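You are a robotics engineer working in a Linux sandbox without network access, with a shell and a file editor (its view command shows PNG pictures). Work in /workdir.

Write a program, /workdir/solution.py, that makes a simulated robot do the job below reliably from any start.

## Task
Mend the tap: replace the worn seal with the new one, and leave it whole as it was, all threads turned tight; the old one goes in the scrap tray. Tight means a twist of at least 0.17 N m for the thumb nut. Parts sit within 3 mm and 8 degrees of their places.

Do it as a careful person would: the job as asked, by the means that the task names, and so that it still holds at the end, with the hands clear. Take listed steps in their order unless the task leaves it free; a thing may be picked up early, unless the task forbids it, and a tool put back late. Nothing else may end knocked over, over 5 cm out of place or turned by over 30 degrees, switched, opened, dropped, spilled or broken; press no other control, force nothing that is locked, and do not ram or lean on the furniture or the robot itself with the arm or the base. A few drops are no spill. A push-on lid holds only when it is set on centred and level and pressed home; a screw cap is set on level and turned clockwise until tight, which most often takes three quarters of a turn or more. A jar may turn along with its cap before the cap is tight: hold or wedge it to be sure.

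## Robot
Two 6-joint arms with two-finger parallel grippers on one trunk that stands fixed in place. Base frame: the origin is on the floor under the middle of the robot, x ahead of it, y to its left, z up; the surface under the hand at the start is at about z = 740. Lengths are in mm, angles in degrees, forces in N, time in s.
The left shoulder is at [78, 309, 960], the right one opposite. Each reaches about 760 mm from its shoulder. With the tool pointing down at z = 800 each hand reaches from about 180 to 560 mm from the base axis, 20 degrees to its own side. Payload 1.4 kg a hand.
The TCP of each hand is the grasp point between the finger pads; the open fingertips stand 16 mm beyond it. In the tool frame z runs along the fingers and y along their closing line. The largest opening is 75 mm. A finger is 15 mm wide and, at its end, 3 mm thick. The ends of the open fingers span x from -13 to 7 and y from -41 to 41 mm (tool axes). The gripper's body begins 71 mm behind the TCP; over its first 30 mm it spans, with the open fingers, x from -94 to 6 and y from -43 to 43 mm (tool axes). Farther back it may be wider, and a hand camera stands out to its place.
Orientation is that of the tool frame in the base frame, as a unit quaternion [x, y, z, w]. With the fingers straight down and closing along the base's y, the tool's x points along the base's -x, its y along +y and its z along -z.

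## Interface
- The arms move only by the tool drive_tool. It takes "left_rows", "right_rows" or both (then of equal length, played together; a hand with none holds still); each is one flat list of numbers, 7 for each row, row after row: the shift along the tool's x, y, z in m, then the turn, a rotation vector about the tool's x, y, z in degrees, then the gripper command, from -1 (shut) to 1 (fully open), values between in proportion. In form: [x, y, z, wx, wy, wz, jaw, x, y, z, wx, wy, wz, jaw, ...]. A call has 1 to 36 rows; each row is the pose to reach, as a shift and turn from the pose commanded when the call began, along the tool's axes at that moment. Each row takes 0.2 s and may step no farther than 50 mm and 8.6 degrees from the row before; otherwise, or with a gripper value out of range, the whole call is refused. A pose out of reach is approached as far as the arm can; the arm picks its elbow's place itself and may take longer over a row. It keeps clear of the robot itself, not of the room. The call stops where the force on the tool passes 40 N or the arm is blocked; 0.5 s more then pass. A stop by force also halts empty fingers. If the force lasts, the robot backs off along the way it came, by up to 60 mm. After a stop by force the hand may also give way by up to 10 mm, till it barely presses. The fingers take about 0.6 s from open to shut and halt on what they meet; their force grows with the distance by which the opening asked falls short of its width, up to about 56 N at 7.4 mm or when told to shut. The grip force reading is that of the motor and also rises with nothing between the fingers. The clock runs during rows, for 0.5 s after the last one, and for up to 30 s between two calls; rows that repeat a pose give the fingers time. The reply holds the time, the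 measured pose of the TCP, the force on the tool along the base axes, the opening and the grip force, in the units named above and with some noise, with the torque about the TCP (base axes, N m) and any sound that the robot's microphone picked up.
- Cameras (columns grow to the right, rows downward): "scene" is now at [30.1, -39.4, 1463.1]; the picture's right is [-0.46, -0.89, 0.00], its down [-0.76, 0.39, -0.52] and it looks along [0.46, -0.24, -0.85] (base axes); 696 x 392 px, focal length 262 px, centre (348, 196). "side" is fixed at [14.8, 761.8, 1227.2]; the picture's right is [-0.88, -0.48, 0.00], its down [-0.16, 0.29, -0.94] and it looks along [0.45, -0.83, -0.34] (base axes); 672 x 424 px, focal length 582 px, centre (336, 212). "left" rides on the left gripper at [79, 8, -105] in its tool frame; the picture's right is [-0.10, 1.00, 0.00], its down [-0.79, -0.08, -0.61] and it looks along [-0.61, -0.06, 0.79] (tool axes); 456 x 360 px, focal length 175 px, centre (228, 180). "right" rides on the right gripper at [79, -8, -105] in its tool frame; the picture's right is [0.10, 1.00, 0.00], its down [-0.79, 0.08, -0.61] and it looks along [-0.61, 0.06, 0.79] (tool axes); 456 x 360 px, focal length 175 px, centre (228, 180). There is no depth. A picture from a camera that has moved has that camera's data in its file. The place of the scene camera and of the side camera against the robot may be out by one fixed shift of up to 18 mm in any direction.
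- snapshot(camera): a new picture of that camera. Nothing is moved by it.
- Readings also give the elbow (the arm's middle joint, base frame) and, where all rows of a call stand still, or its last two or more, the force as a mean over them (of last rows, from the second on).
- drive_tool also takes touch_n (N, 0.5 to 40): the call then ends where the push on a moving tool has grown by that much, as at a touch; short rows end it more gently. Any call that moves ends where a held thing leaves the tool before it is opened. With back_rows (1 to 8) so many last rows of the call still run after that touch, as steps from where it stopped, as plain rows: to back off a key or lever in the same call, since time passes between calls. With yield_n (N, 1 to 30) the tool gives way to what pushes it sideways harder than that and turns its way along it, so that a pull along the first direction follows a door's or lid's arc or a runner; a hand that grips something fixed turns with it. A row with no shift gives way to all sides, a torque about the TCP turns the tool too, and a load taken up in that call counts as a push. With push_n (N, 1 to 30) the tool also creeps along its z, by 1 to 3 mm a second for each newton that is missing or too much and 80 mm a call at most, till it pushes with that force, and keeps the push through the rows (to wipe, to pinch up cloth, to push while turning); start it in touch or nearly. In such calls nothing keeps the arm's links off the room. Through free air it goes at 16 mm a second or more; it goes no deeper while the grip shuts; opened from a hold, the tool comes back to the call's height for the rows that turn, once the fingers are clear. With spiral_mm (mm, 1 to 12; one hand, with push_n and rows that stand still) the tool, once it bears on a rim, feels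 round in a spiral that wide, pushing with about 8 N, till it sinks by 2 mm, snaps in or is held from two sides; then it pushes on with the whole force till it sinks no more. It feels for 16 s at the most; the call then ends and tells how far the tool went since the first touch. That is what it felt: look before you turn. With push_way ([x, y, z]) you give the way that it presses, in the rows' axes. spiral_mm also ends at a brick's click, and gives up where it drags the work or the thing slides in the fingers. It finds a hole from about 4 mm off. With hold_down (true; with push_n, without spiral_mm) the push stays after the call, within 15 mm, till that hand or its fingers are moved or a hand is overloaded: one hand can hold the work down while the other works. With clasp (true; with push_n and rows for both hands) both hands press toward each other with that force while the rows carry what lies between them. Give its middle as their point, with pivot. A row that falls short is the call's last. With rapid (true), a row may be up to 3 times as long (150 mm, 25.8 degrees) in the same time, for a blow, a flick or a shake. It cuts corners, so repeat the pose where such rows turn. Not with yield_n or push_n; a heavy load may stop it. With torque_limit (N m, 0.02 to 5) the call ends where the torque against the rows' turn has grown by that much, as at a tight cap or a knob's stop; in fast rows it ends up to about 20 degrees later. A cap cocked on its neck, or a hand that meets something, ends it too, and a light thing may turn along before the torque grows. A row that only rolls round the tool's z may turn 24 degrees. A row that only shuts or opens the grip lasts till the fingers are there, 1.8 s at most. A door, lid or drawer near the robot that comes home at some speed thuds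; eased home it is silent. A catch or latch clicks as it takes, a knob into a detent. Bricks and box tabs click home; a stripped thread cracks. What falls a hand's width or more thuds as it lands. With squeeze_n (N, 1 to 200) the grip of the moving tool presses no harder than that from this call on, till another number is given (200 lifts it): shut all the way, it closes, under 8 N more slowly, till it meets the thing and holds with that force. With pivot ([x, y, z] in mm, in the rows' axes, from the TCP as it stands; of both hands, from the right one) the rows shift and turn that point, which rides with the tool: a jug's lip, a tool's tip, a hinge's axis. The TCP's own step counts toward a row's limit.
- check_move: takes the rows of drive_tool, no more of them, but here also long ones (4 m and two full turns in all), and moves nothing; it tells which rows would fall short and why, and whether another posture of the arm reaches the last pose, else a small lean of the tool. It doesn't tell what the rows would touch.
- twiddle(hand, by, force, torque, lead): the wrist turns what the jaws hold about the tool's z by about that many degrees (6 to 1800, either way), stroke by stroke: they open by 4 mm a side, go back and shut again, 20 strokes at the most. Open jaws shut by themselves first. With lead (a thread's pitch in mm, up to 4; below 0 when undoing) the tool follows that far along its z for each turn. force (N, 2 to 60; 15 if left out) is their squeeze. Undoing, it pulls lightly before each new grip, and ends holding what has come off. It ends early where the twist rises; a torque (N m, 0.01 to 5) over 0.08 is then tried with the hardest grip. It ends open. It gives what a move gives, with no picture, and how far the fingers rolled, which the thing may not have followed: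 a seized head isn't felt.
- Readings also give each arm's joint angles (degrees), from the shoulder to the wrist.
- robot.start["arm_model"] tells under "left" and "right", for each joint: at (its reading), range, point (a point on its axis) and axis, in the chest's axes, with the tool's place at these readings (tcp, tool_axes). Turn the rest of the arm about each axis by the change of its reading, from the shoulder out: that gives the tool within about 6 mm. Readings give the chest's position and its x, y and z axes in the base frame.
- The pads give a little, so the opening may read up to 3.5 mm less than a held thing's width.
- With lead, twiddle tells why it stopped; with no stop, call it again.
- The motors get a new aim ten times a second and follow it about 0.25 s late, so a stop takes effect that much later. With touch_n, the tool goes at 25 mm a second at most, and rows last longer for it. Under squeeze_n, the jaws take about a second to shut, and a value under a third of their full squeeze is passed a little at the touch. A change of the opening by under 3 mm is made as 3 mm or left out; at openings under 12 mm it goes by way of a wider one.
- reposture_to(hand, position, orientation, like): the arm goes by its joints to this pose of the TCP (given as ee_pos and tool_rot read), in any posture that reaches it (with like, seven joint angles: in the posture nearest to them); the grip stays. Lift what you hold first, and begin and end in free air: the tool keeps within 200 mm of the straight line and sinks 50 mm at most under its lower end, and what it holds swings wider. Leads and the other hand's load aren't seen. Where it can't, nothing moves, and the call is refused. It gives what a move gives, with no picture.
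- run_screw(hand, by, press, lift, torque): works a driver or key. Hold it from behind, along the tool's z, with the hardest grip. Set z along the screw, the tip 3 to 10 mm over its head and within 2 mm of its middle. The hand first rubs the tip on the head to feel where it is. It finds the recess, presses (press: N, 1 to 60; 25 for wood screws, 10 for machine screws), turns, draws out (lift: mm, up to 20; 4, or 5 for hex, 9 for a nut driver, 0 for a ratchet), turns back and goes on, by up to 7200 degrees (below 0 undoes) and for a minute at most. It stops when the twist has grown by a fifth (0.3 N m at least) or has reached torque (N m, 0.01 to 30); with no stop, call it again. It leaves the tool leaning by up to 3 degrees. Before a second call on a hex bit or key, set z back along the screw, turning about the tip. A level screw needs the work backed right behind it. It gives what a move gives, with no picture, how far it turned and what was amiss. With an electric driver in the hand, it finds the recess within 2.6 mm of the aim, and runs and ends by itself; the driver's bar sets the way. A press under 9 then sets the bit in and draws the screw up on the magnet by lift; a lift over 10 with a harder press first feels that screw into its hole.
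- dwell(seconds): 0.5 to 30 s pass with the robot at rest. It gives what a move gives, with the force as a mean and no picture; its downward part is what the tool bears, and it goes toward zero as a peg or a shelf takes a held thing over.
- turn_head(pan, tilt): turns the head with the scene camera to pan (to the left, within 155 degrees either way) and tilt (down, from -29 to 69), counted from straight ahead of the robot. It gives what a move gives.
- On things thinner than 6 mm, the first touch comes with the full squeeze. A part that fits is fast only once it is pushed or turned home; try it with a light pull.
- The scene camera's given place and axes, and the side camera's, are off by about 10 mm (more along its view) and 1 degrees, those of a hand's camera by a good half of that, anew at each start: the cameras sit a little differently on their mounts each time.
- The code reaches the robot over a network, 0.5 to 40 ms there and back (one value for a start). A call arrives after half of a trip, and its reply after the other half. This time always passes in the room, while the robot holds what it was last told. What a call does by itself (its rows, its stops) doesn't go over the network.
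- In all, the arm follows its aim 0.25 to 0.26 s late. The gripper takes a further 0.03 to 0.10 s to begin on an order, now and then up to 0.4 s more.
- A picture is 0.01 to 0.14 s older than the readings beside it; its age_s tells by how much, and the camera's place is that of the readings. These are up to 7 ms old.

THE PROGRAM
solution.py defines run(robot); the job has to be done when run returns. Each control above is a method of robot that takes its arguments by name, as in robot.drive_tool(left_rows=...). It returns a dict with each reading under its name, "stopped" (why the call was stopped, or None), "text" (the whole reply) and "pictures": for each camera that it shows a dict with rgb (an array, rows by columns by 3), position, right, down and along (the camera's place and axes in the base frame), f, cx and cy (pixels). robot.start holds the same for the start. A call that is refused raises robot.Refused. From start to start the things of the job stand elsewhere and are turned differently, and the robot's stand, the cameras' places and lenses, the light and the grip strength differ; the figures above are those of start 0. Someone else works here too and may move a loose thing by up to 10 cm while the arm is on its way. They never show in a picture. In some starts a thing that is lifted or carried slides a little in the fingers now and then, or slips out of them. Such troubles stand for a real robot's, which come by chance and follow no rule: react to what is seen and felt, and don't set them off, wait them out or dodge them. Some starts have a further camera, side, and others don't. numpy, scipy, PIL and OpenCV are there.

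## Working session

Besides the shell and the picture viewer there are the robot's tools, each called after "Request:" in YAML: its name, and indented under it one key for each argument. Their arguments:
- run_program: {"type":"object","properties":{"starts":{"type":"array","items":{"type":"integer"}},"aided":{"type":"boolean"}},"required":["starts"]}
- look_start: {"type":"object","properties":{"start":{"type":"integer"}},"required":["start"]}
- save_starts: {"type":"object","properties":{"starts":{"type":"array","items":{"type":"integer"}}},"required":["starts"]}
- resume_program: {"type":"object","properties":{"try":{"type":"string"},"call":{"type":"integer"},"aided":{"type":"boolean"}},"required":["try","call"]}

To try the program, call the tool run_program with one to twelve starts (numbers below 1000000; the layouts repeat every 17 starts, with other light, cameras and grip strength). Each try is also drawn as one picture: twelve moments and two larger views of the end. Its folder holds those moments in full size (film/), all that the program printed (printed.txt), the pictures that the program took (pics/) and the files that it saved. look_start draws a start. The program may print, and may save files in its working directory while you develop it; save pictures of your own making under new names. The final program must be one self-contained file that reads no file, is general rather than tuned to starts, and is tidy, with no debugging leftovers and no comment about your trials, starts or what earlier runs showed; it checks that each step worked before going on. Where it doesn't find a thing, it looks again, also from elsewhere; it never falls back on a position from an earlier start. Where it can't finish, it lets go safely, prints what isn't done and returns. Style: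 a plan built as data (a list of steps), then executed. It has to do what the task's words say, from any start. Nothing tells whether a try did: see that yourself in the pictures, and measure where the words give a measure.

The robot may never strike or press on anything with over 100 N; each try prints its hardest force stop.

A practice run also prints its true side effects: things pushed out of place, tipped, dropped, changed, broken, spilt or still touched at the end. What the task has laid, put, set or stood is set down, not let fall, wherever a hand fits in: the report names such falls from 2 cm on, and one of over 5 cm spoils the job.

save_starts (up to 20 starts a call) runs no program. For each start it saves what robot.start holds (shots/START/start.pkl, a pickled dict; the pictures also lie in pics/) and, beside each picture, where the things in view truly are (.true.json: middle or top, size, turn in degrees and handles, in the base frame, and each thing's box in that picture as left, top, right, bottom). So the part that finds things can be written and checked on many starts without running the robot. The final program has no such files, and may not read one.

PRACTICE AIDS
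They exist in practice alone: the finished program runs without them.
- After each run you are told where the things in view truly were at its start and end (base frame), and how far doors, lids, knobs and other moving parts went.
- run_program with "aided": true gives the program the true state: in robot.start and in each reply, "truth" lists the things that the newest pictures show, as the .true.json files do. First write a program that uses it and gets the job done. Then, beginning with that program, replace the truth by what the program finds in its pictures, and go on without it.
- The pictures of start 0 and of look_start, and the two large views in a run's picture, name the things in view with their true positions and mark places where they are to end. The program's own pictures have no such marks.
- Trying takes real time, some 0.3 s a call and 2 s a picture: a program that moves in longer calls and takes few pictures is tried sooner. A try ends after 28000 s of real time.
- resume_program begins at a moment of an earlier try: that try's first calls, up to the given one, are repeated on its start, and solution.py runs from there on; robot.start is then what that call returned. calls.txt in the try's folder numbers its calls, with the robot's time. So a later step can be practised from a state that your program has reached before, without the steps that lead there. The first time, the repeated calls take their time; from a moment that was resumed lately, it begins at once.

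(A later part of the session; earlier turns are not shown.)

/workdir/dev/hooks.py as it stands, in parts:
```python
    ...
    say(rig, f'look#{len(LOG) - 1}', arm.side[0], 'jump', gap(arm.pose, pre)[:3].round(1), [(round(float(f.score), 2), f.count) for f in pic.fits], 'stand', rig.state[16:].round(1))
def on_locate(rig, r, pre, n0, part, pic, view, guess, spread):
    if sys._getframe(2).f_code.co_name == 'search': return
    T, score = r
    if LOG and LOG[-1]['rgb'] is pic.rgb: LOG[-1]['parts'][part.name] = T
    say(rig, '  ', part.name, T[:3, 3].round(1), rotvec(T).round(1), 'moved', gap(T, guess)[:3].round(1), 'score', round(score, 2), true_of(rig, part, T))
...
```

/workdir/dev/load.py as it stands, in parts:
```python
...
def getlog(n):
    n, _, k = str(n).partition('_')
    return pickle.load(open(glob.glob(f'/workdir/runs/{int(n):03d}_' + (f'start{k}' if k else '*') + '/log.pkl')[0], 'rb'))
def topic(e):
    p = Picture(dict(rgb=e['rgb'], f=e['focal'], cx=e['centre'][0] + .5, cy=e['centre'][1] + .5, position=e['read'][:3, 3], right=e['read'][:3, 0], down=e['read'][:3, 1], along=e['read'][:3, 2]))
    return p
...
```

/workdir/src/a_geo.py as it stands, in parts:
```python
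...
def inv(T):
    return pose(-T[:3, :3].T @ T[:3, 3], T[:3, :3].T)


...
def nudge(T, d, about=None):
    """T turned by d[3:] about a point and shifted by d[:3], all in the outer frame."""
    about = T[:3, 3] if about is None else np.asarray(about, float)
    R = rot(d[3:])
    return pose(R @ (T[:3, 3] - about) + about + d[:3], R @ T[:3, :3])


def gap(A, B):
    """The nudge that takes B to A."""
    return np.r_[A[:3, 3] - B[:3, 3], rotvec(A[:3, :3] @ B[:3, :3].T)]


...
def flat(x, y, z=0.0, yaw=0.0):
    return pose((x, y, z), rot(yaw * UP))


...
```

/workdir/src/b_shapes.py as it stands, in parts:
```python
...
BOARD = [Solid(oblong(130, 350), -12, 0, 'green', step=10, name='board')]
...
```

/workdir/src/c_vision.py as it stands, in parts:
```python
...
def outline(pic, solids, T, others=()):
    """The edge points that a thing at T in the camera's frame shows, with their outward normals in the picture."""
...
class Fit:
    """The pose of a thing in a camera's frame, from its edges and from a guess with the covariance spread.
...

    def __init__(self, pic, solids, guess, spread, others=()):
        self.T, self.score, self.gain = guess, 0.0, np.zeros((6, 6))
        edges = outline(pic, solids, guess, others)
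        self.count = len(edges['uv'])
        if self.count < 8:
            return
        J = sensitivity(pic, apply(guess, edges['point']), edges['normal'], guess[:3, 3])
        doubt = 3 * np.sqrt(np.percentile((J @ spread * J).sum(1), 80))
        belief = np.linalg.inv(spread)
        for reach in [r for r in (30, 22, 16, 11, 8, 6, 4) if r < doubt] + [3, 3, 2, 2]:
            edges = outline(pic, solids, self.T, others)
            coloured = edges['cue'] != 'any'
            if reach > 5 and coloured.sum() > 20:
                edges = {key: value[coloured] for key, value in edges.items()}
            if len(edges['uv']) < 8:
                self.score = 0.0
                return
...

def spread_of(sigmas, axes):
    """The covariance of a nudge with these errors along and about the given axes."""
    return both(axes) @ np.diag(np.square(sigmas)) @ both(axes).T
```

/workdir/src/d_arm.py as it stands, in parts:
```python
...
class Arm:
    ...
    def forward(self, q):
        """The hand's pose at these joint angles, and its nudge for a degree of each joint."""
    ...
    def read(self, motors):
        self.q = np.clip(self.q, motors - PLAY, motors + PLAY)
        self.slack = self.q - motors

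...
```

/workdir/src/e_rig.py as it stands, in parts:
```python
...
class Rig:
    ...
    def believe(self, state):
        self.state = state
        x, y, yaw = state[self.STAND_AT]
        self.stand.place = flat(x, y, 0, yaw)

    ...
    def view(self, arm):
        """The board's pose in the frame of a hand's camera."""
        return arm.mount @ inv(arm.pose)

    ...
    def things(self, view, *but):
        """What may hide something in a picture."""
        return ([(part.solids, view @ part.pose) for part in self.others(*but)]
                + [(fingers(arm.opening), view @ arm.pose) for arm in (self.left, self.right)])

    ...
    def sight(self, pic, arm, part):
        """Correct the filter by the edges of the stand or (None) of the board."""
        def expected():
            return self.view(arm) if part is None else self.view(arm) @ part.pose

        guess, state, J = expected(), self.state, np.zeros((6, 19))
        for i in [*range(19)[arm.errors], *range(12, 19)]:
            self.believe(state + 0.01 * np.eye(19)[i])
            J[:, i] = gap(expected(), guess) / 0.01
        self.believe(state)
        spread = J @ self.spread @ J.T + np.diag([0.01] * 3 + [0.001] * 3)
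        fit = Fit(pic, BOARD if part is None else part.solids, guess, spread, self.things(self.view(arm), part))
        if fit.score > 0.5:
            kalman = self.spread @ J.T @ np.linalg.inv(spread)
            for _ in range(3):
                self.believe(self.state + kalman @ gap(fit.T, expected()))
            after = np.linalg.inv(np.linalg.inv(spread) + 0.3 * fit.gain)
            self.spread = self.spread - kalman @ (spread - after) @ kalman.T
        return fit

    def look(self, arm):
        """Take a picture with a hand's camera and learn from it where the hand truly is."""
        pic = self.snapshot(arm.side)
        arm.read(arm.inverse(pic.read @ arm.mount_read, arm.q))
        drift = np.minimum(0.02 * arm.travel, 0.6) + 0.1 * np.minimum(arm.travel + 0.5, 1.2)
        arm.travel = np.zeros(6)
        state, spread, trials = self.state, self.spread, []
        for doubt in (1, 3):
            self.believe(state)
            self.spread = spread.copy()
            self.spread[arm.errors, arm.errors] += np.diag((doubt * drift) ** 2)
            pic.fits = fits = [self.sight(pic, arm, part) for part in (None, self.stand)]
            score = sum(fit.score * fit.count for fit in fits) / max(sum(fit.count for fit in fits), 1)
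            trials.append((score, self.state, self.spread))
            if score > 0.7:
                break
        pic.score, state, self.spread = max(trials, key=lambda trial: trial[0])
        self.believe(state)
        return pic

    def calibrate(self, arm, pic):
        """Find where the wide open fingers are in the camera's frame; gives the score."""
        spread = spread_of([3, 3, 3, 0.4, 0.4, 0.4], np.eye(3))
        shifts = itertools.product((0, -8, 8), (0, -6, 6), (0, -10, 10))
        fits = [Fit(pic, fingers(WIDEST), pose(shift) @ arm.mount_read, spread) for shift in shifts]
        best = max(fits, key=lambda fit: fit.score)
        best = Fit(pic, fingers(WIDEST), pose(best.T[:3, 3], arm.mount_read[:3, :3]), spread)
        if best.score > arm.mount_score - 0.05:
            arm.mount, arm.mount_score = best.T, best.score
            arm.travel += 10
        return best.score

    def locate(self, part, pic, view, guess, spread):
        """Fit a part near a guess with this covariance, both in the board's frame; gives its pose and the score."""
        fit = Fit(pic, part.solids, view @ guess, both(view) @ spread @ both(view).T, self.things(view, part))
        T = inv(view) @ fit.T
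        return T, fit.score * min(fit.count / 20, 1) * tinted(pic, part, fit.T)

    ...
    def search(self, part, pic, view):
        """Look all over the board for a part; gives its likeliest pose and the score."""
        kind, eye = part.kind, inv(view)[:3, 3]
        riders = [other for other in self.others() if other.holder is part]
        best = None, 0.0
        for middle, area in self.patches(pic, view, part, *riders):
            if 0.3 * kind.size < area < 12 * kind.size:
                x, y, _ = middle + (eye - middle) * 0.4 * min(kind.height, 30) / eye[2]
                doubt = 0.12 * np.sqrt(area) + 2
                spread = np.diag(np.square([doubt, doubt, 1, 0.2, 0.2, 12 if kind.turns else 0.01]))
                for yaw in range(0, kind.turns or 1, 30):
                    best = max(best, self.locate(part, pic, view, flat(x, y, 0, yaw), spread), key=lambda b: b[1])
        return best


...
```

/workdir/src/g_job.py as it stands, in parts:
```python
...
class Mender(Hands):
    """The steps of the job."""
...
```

View /workdir/pics/m.png

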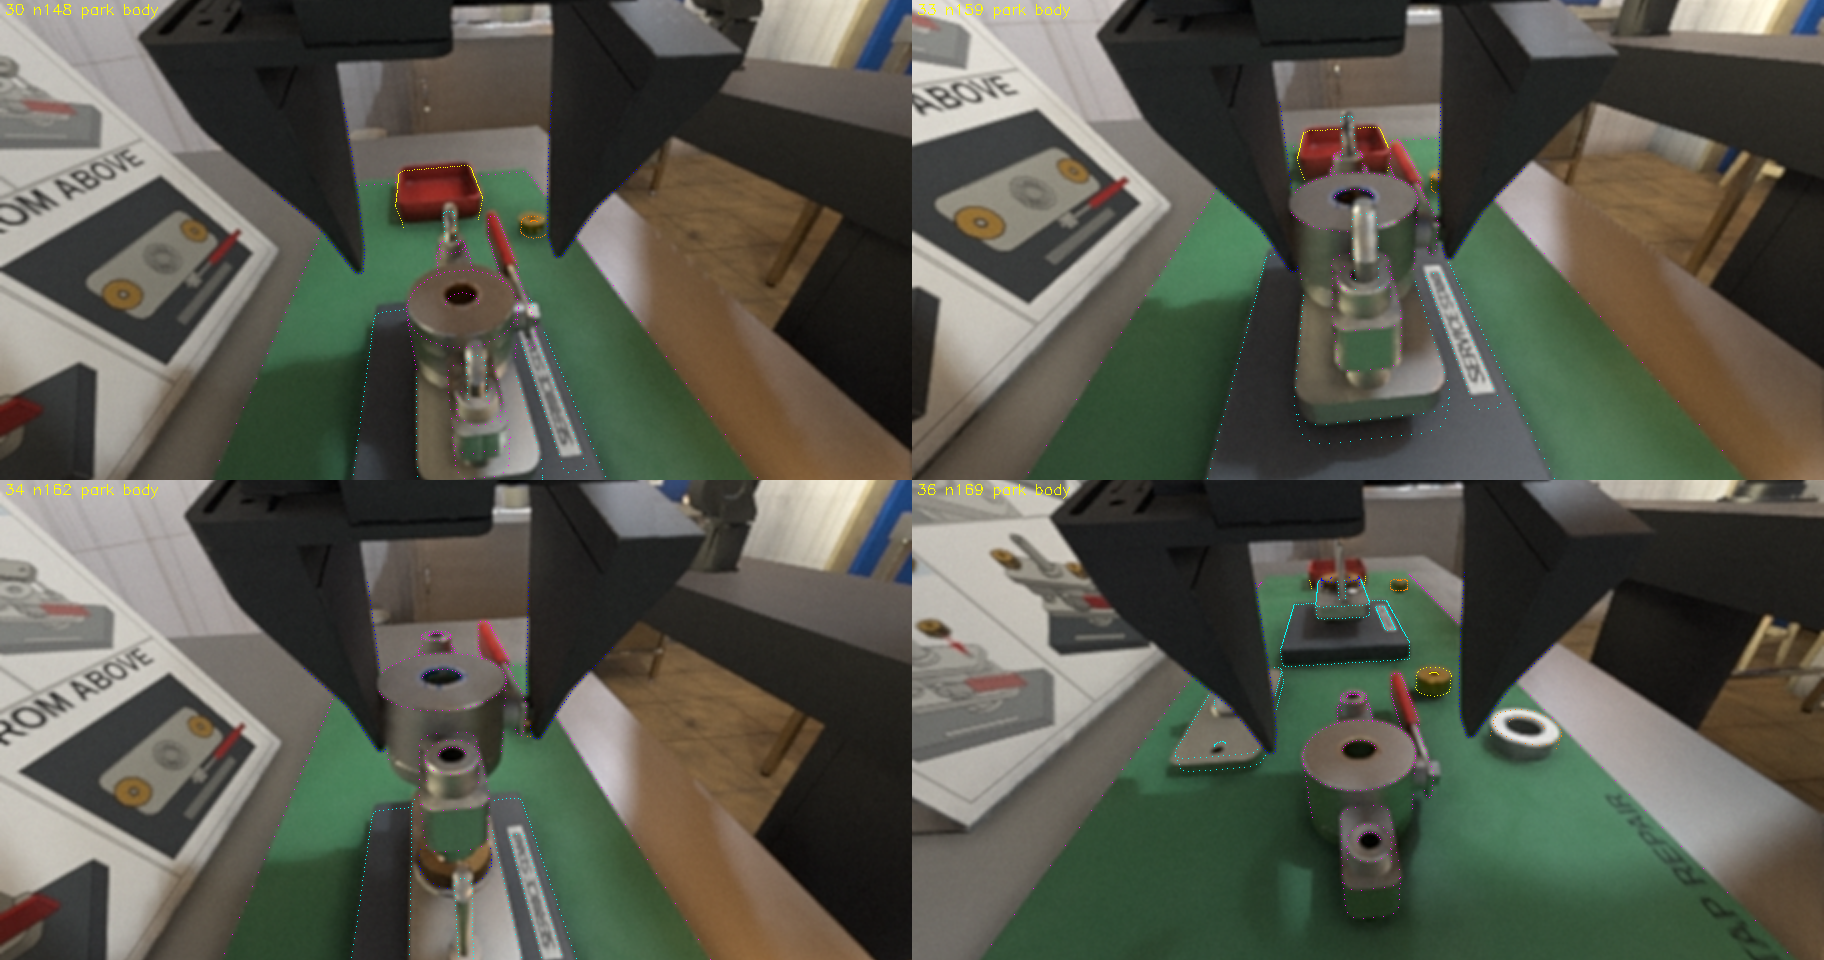

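```bash
cd /workdir && python3 - <<'E'
p='src/c_vision.py'; s=open(p).read()
s=s.replace('''    def __init__(self, pic, solids, guess, spread, others=()):
        self.T, self.score, self.gain = guess, 0.0, np.zeros((6, 6))
        edges = outline(pic, solids, guess, others)
''','''    def __init__(self, pic, solids, guess, spread, others=(), start=np.zeros(6)):
        self.T, self.score, self.gain = nudge(guess, start), 0.0, np.zeros((6, 6))
        edges = outline(pic, solids, self.T, others)
''')
s=s.replace("""        doubt = 3 * np.sqrt(np.percentile((J @ spread * J).sum(1), 80))
""","""        doubt = (1.2 if start.any() else 3) * np.sqrt(np.percentile((J @ spread * J).sum(1), 80))
""")
s=s.replace('''def spread_of(''','''def best_fit(pic, solids, guess, spread, others=()):
    """The best of the fits that begin at the guess and round it, since a fit may halt at the wrong edges."""
    best = Fit(pic, solids, guess, spread, others)
    variances, axes = np.linalg.eigh(spread[:3, :3])
    for variance, axis, far in [(v, a, far) for v, a in zip(variances, axes.T) for far in (1.5, -1.5) if v > 1]:
        if best.score < 0.88:
            fit = Fit(pic, solids, guess, spread, others, far * spread[:, :3] @ axis / np.sqrt(variance))
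            best = fit if fit.score > best.score + 0.02 and fit.count > 0.7 * best.count else best
    return best


def spread_of(''')
open(p,'w').write(s)
p='src/e_rig.py'; s=open(p).read()
s=s.replace("fit = Fit(pic, BOARD if part is None else part.solids, guess, spread, self.things(self.view(arm), part))","fit = best_fit(pic, BOARD if part is None else part.solids, guess, spread, self.things(self.view(arm), part))")
a=s.index("        drift = np.minimum(0.02"); b=s.index("    def calibrate")
s=s[:a]+'''        drift = np.minimum(0.03 * arm.travel, 0.8) + 0.1 * np.minimum(arm.travel + 0.5, 1.2)
        arm.travel = np.zeros(6)
        state, spread, trials = self.state, self.spread, []
        for doubt, order in (0, (self.stand, None)), (0.6, (self.stand, None)), (0.6, (None, self.stand)):
            self.believe(state)
            self.spread = spread.copy()
            self.spread[arm.errors, arm.errors] += np.diag((doubt + drift) ** 2)
            self.spread[self.STAND_AT, self.STAND_AT] += (0.15 + 3 * doubt) ** 2 * np.eye(3)
            fits = [self.sight(pic, arm, part) for part in order]
            score = sum(fit.score * fit.count for fit in fits) / max(sum(fit.count for fit in fits), 1)
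            trials.append((score - 0.04 * bool(doubt), self.state, self.spread, fits))
            if score > 0.82:
                break
        pic.score, state, self.spread, pic.fits = max(trials, key=lambda trial: trial[0])
        self.believe(state)
        return pic

'''+s[b:]
s=s.replace('''    def locate(self, part, pic, view, guess, spread):''','''    def locate(self, part, pic, view, guess, spread, method=best_fit):''')
s=s.replace("fit = Fit(pic, part.solids, view @ guess,","fit = method(pic, part.solids, view @ guess,")
s=s.replace("self.locate(part, pic, view, flat(x, y, 0, yaw), spread), key","self.locate(part, pic, view, flat(x, y, 0, yaw), spread, Fit), key")
open(p,'w').write(s)
p='dev/hooks.py'; s=open(p).read()
s=s.replace("def on_locate(rig, r, pre, n0, part, pic, view, guess, spread):","def on_locate(rig, r, pre, n0, part, pic, view, guess, spread, *m):")
open(p,'w').write(s)
E
cat > dev/replay.py <<'E'
from load import *
import time
run = sys.argv[1]; log = getlog(run); a, b = int(sys.argv[2]), int(sys.argv[3])
st = pickle.load(open(f"/workdir/shots/{int(run.split('_')[1]) % 17}/start.pkl", 'rb'))
class R:
    def __init__(s, start): s.start = start
m = Mender(R(st)); first = True
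for i, e in list(enumerate(log))[a:b]:
    if e['side'] == 'scene' or e['tag'] == 'cal': continue
    arm = getattr(m, e['side']); pic = topic(e); m.snapshot = lambda c: pic
    if first: m.believe(e['state'].copy()); m.spread = np.diag(np.square([0.5] * 12 + [0.3] * 7)); first = False
    arm.travel = np.abs(arm.q - e['q']); arm.q = e['q'].copy(); arm.mount, arm.opening = e['mount'], e['opening']
    arm.mount_read = inv(pic.read) @ arm.forward(arm.q)[0]
    o = m.left if arm is m.right else m.right
    for k, T in e['parts'].items():
        if k != 'stand': m.parts[k].place, m.parts[k].holder = T, None
    t0 = time.time(); pre = arm.pose; m.look(arm)
    old = inv(e['view']) @ arm.mount
    print(i, e['tag'], e['side'][0], 'jump', gap(arm.pose, pre)[:3].round(1), 'vs old', gap(arm.pose, old).round(1), [(round(float(f.score), 2), f.count) for f in pic.fits], m.state[16:].round(1), f'{time.time() - t0:.1f}s')
E
cd dev; python3 replay.py 16_1 10 40
```

```text
10 unscrew left nut l jump [-0.1 -0.   0. ] vs old [-0.1 -0.   0.  -0.   0.   0.1] [(0.87, 255), (0.98, 89)] [-0.7 -0.1 -0.1] 0.5s
11 unscrew left nut l jump [-1.8 -5.3 -1. ] vs old [ 0.1 -0.1  0.3  0.   0.1 -0. ] [(0.88, 241), (0.98, 53)] [-0.6 -0.1 -0.1] 0.4s
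12 unscrew left nut l jump [-0.2  2.4 -0.8] vs old [ 0.1  0.  -0.2 -0.  -0.1  0. ] [(0.85, 245), (0.92, 66)] [-0.6 -0.2 -0.1] 0.5s
13 unscrew left nut l jump [-0.1 -0.8 -0.2] vs old [-0.   0.1 -0.1 -0.  -0.   0. ] [(0.86, 241), (0.96, 67)] [-0.5 -0.2 -0.1] 0.3s
14 unscrew right nut r jump [-0.7  2.5 -2.3] vs old [ 0.3  0.2 -0.   0.   0.   0.1] [(0.94, 168), (1.0, 38)] [-0.4 -0.3  0. ] 0.1s
15 unscrew right nut r jump [0.1 0.3 0.1] vs old [ 0.2  0.1 -0.   0.   0.   0.1] [(0.84, 209), (0.97, 36)] [-0.5 -0.3  0.1] 0.3s
16 unscrew right nut r jump [0.1 0.1 0. ] vs old [ 0.2  0.1 -0.   0.   0.   0.1] [(0.86, 181), (1.0, 37)] [-0.5 -0.3  0.1] 0.2s
17 unscrew right nut r jump [-0.  -0.1 -0.2] vs old [ 0.2  0.1 -0.   0.   0.   0.1] [(0.79, 206), (0.97, 37)] [-0.5 -0.3  0.1] 0.9s
18 unscrew right nut r jump [0.1 0.1 0.2] vs old [ 0.2  0.  -0.   0.   0.   0.1] [(0.85, 195), (1.0, 37)] [-0.5 -0.3  0.1] 0.1s
19 unscrew right nut r jump [ 0.  -0.2  0.2] vs old [ 0.2  0.1 -0.1  0.   0.   0.1] [(0.85, 191), (1.0, 37)] [-0.5 -0.3  0.1] 0.1s
20 unscrew right nut r jump [ 1.5 -7.3 -0.9] vs old [-0.1 -0.2  0.3  0.1 -0.  -0. ] [(0.95, 262), (1.0, 76)] [-0.6 -0.2  0.1] 0.2s
21 unscrew right nut r jump [0.  2.1 0.8] vs old [-0.   0.4  0.1 -0.1  0.  -0. ] [(0.87, 201), (0.85, 99)] [-0.7 -0.2  0.1] 0.7s
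22 unscrew right nut r jump [-0.1 -0.6 -0.8] vs old [-0.   0.5  0.2 -0.1  0.  -0. ] [(0.91, 179), (0.98, 99)] [-0.7 -0.1  0.2] 0.1s
23 park flange l jump [-1.3  1.3  0.7] vs old [ 0.6  1.1 -0.3 -0.2  0.2  0.1] [(0.95, 219), (0.75, 75)] [-0.4 -0.2  0.3] 0.2s
24 park flange l jump [0.3 0.3 0.7] vs old [ 0.7  1.  -0.2 -0.2  0.2  0. ] [(0.9, 231), (0.86, 73)] [-0.2 -0.2  0.3] 0.1s
25 park flange l jump [0.1 0.1 0.1] vs old [ 0.6  0.7 -0.1 -0.1  0.2 -0. ] [(0.89, 249), (0.96, 55)] [-0.1 -0.1  0.2] 0.1s
26 park flange l jump [-0.5 -0.5 -0.6] vs old [ 0.5  0.7  0.1 -0.1  0.1 -0. ] [(0.9, 254), (0.98, 56)] [ 0.  -0.1  0.2] 0.1s
27 park flange l jump [-0.5  0.2 -1.7] vs old [ 0.4  0.8  0.2 -0.1  0.1 -0. ] [(0.95, 201), (1.0, 54)] [0.1 0.  0.2] 0.1s
28 park flange l jump [2.4 1.5 2.3] vs old [ 1.   3.5 -0.9 -0.1 -0.1 -0.1] [(0.79, 153), (1.0, 56)] [ 0.2 -0.1  0.2] 0.5s
29 park flange l jump [-0.1 -2.  -0.8] vs old [ 0.6  4.1 -0.3 -0.1  0.1 -0. ] [(0.79, 217), (0.99, 69)] [ 0.3 -0.1  0.1] 0.2s
30 park body l jump [3.6 4.7 0.3] vs old [ 1.   6.1 -0.7  0.2  0.2 -0. ] [(0.83, 282), (0.61, 67)] [ 0.3 -0.   0. ] 1.5s
31 park body l jump [-0.3  0.7  0.6] vs old [ 0.3  7.1 -0.   0.3  0.2 -0. ] [(0.97, 66), (0.81, 309)] [-0.5  0.4  0. ] 1.3s
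32 park body l jump [-1.5 -1.4 -0.7] vs old [-1.1  5.6 -0.8  0.3  0.3 -0.2] [(0.85, 307), (0.6, 62)] [-1.7 -0.2 -0.1] 1.5s
33 park body l jump [-0.4  0.2 -0.9] vs old [-1.2  5.9 -0.7  0.2  0.2 -0.1] [(0.83, 311), (0.49, 55)] [-1.8 -0.2 -0.2] 1.5s
34 park body l jump [-0.4  0.1 -1.7] vs old [-1.1  5.7 -1.   0.2  0.2 -0.1] [(0.87, 335), (0.44, 61)] [-1.9 -0.1 -0.1] 1.2s
35 park body l jump [5.2 2.7 4.1] vs old [-0.5  3.1  0.2 -0.  -0.1 -0.2] [(0.93, 255), (0.96, 57)] [-1.8  0.4 -0.1] 0.1s
36 park body l jump [ 0.7  0.4 -0.1] vs old [-0.5  1.9  0.2  0.  -0.1 -0.2] [(0.96, 340), (0.96, 72)] [-1.8  0.5 -0.1] 0.1s
37 scrap worn seal r jump [-1.2  0.4 -1.6] vs old [-1.1  0.  -0.5 -0.1  0.  -0.1] [(0.95, 396), (0.64, 77)] [-1.6 -1.  -0. ] 0.2s
38 scrap worn seal r jump [ 0.1 -0.1  0.3] vs old [-1.1  0.1 -0.4 -0.   0.  -0.1] [(0.94, 368), (0.66, 76)] [-1.5 -0.9 -0. ] 0.2s
39 scrap worn seal r jump [-0.   0.3  0.3] vs old [-1.2  0.1 -0.5 -0.   0.  -0.1] [(0.91, 370), (0.67, 75)] [-1.6 -0.9  0. ] 0.2s
```

```bash
cd /workdir && python3 - <<'E'
p='src/e_rig.py'; s=open(p).read()
s=s.replace("for doubt, order in (0, (self.stand, None)), (0.6, (self.stand, None)), (0.6, (None, self.stand)):","for doubt, shove, cost in (0, 0.1, 0), (0.7, 0.1, 0.02), (0.7, 5, 0.06):")
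s=s.replace("+= (0.15 + 3 * doubt) ** 2 * np.eye(3)","+= np.diag([1, 1, 0.25]) * shove ** 2")
s=s.replace("for part in order]","for part in (None, self.stand)]").replace("score - 0.04 * bool(doubt)","score - cost")
open(p,'w').write(s)
E
cd dev; python3 replay.py 16_1 20 40; python3 replay.py 17_3 4 24
```

```text
20 unscrew right nut r jump [ 0.2 -0.1  0.1] vs old [ 0.2 -0.1  0.1  0.   0.1  0. ] [(1.0, 93), (0.97, 248)] [-0.6 -0.4  0.1] 0.2s
21 unscrew right nut r jump [-0.   2.   0.8] vs old [ 0.  -0.1  0.1  0.   0.   0. ] [(0.96, 101), (0.9, 201)] [-0.6 -0.4  0.2] 0.1s
22 unscrew right nut r jump [-0.1 -0.7 -0.8] vs old [-0.  -0.1  0.1 -0.   0.   0. ] [(0.98, 103), (0.94, 179)] [-0.6 -0.3  0.2] 0.1s
23 park flange l jump [-2.1  0.4  1.1] vs old [-0.1 -0.   0.   0.1 -0.   0. ] [(0.99, 75), (0.91, 247)] [-0.4 -0.3  0.2] 0.2s
24 park flange l jump [0.3 0.6 0.6] vs old [-0.1  0.2  0.1  0.  -0.   0. ] [(1.0, 72), (0.86, 229)] [-0.4 -0.3  0.2] 0.2s
25 park flange l jump [ 0.3  0.4 -0.1] vs old [-0.   0.2 -0.   0.  -0.   0. ] [(0.98, 55), (0.88, 248)] [-0.3 -0.3  0.2] 0.1s
26 park flange l jump [-0.4 -0.4 -0.7] vs old [-0.   0.3  0.   0.  -0.   0. ] [(1.0, 57), (0.86, 257)] [-0.3 -0.3  0.2] 0.1s
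27 park flange l jump [-0.6  0.2 -1.9] vs old [-0.1  0.4 -0.   0.  -0.  -0. ] [(0.98, 54), (0.93, 226)] [-0.2 -0.3  0.2] 0.1s
28 park flange l jump [2.6 1.8 2.7] vs old [ 0.3  3.3 -0.6  0.  -0.2  0.1] [(1.0, 55), (0.76, 156)] [-0.2 -0.3  0.2] 0.3s
29 park flange l jump [-0.1 -1.9 -0.8] vs old [-0.1  3.9  0.   0.1 -0.   0.1] [(0.96, 68), (0.77, 216)] [-0.1 -0.3  0.2] 1.2s
30 park body l jump [3.7 4.8 0.8] vs old [ 0.7  6.1 -0.   0.3  0.3  0.1] [(0.96, 67), (0.81, 289)] [-0.2 -0.3  0.2] 0.8s
31 park body l jump [ 0.2  0.1 -0.1] vs old [ 0.4  6.5 -0.1  0.2  0.2  0.1] [(0.94, 66), (0.83, 306)] [-0.3 -0.2  0.1] 0.1s
32 park body l jump [-0.1 -0.3  0.2] vs old [ 0.3  6.1  0.1  0.2  0.2 -0. ] [(0.97, 62), (0.77, 306)] [-0.4 -0.2  0.1] 0.9s
33 park body l jump [-0.4  0.2 -0.9] vs old [0.2 6.4 0.2 0.2 0.1 0. ] [(1.0, 55), (0.74, 308)] [-0.5 -0.2  0.1] 0.8s
34 park body l jump [-0.4 -0.1 -1.4] vs old [ 0.3  6.   0.2  0.2  0.1 -0. ] [(1.0, 62), (0.85, 334)] [-0.4 -0.2  0.1] 0.1s
35 park body l jump [5.  1.1 3.2] vs old [-0.1  2.3  0.3  0.  -0.  -0. ] [(0.8, 59), (0.92, 276)] [-0.5 -0.2  0.1] 0.3s
36 park body l jump [ 0.9  0.4 -0.3] vs old [-0.   1.1  0.2  0.  -0.  -0. ] [(0.99, 73), (0.96, 340)] [-0.5 -0.2  0.1] 0.1s
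37 scrap worn seal r jump [-0.6 -0.  -0.1] vs old [-0.1  0.3  0.   0.1 -0.1  0. ] [(0.99, 78), (0.92, 397)] [-0.5 -0.3  0.1] 0.1s
38 scrap worn seal r jump [ 0.2 -0.1  0.2] vs old [-0.1  0.3  0.   0.  -0.   0. ] [(0.99, 77), (0.93, 402)] [-0.5 -0.4  0.2] 0.1s
39 scrap worn seal r jump [-0.   0.2  0.4] vs old [-0.1  0.2  0.  -0.  -0.   0. ] [(1.0, 75), (0.89, 371)] [-0.5 -0.4  0.2] 0.1s
4 survey None l jump [-0.1  0.4 -1.4] vs old [-0.1  0.4 -1.4  0.1 -0.3 -0.1] [(0.79, 112), (0.98, 211)] [-1.8 -5.  -0.1] 2.0s
5 survey None l jump [ 1.  -1.5 -2.1] vs old [-0.5 -1.  -0.1  0.2  0.  -0. ] [(0.66, 32), (0.99, 247)] [-1.7 -5.7 -0.1] 0.5s
6 survey None l jump [-0.2 -0.3 -0.4] vs old [-0.7 -1.2  0.2  0.2  0.1  0. ] [(0.76, 17), (0.97, 237)] [-1.6 -6.1 -0.1] 0.2s
7 survey None l jump [ 0.4 -0.1  0.6] vs old [-0.9 -1.5  0.3  0.2  0.2  0.1] [(0.69, 16), (0.99, 233)] [-1.6 -6.3 -0.1] 0.3s
8 survey None l jump [-0.  -0.1  0.1] vs old [-0.9 -1.5  0.3  0.2  0.2  0.1] [(0.73, 15), (0.99, 233)] [-1.5 -6.4 -0.1] 0.2s
9 survey None l jump [ 0.1 -0.1  0.1] vs old [-0.9 -1.7  0.4  0.2  0.2  0.1] [(0.73, 15), (0.98, 233)] [-1.5 -6.6 -0.1] 0.2s
10 survey None l jump [-1.5  0.  -2.4] vs old [-1.2 -5.7  0.8  0.2  0.2 -0.1] [(0.9, 39), (0.95, 301)] [-1.4 -6.4 -0.1] 0.1s
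11 survey None l jump [ 0.4  0.2 -0.5] vs old [-1.  -6.1  0.3  0.1  0.1  0. ] [(0.95, 43), (0.78, 286)] [-1.2 -6.4  0. ] 1.0s
12 survey None l jump [ 0.1 -0.   0. ] vs old [-0.8 -6.3  0.2  0.1  0.   0.1] [(0.98, 43), (0.79, 286)] [-1.  -6.4  0.1] 0.8s
13 survey None l jump [ 0.2 -0.1  0.1] vs old [-0.8 -6.4  0.2  0.1  0.   0.2] [(1.0, 42), (0.78, 286)] [-0.9 -6.3  0.2] 0.7s
14 survey None l jump [0.1 0.1 0.1] vs old [-0.7 -6.4  0.2  0.1  0.   0.2] [(1.0, 42), (0.79, 286)] [-0.7 -6.4  0.2] 0.1s
15 survey None l jump [-0.8  0.2  5.4] vs old [-2.5 -4.   2.5  0.4  0.4  0.5] [(0.96, 56), (1.0, 55)] [-0.4 -6.3  0.2] 0.1s
16 survey None l jump [-0.2 -0.  -0.5] vs old [-2.7 -3.7  2.2  0.4  0.4  0.5] [(0.98, 50), (0.96, 45)] [-0.3 -6.2  0.2] 0.1s
17 survey None l jump [0.4 0.1 0.1] vs old [-2.8 -3.7  2.1  0.3  0.4  0.5] [(1.0, 48), (0.98, 42)] [-0.3 -6.1  0.2] 0.1s
18 survey None l jump [-0.4  0.2 -0.8] vs old [-2.9 -3.7  2.   0.3  0.4  0.5] [(1.0, 47), (1.0, 40)] [-0.2 -6.1  0.1] 0.1s
19 survey None l jump [0.2 0.  0.7] vs old [-2.8 -3.7  2.4  0.3  0.4  0.5] [(0.98, 51), (0.98, 50)] [-0.2 -6.1  0.1] 0.1s
20 survey None l jump [0.1 0.1 0.2] vs old [-2.7 -3.7  2.4  0.4  0.4  0.5] [(0.98, 51), (1.0, 51)] [-0.2 -6.   0.1] 0.1s
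21 survey None l jump [0.1 0.1 0. ] vs old [-2.7 -3.6  2.3  0.4  0.3  0.5] [(0.98, 51), (0.94, 51)] [-0.2 -6.   0. ] 0.1s
22 survey None l jump [ 0.1 -0.   0.1] vs old [-2.7 -3.7  2.4  0.4  0.3  0.5] [(0.98, 51), (1.0, 51)] [-0.2 -6.  -0. ] 0.1s
23 survey None l jump [0.2 0.1 0.1] vs old [-2.7 -3.6  2.4  0.4  0.3  0.5] [(0.98, 51), (0.98, 51)] [-0.2 -5.9 -0. ] 0.1s
```

```bash
cd /workdir; wc -l src/*.py; cat build.sh; ls dev runs | head -150
```

```text
  103 src/a_geo.py
  157 src/b_shapes.py
  149 src/c_vision.py
  255 src/d_arm.py
  203 src/e_rig.py
  245 src/f_hands.py
  246 src/g_job.py
 1358 total
#!/bin/bash
# usage: build.sh extra files...
cd /workdir; cat src/[a-z]_*.py "$@" > solution.py; python3 -m py_compile solution.py
dev:
blob.py
blob.sh
bundle.py
common.py
d1.py
d2.py
dbg.py
dims.py
exp1.py
exp2.py
exp3.py
exp4.py
exp5.py
geo.py
hooks.py
kin.py
kin2.py
lib0.py
load.py
mont.py
r2.py
raw.py
replay.py
show.py
t1.py
t10.py
t2.py
t3.py
t4.py
t5.py
t6.py
t7.py
v1.pkl
x1.py
x2.py
zoom.py

runs:
002_start0
003_start16
004_start10
005_start10
006_start10
007_start11
008_start16
009_start16
010_start3
010_start7
011_start0
011_start9
012_start0
013_start0
014_start0
015_start0
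016_start0
016_start1
016_start9
017_start2
017_start3
018_start10
018_start2
018_start3
018_start4
018_start5
018_start7
019_start3
019_start9
```

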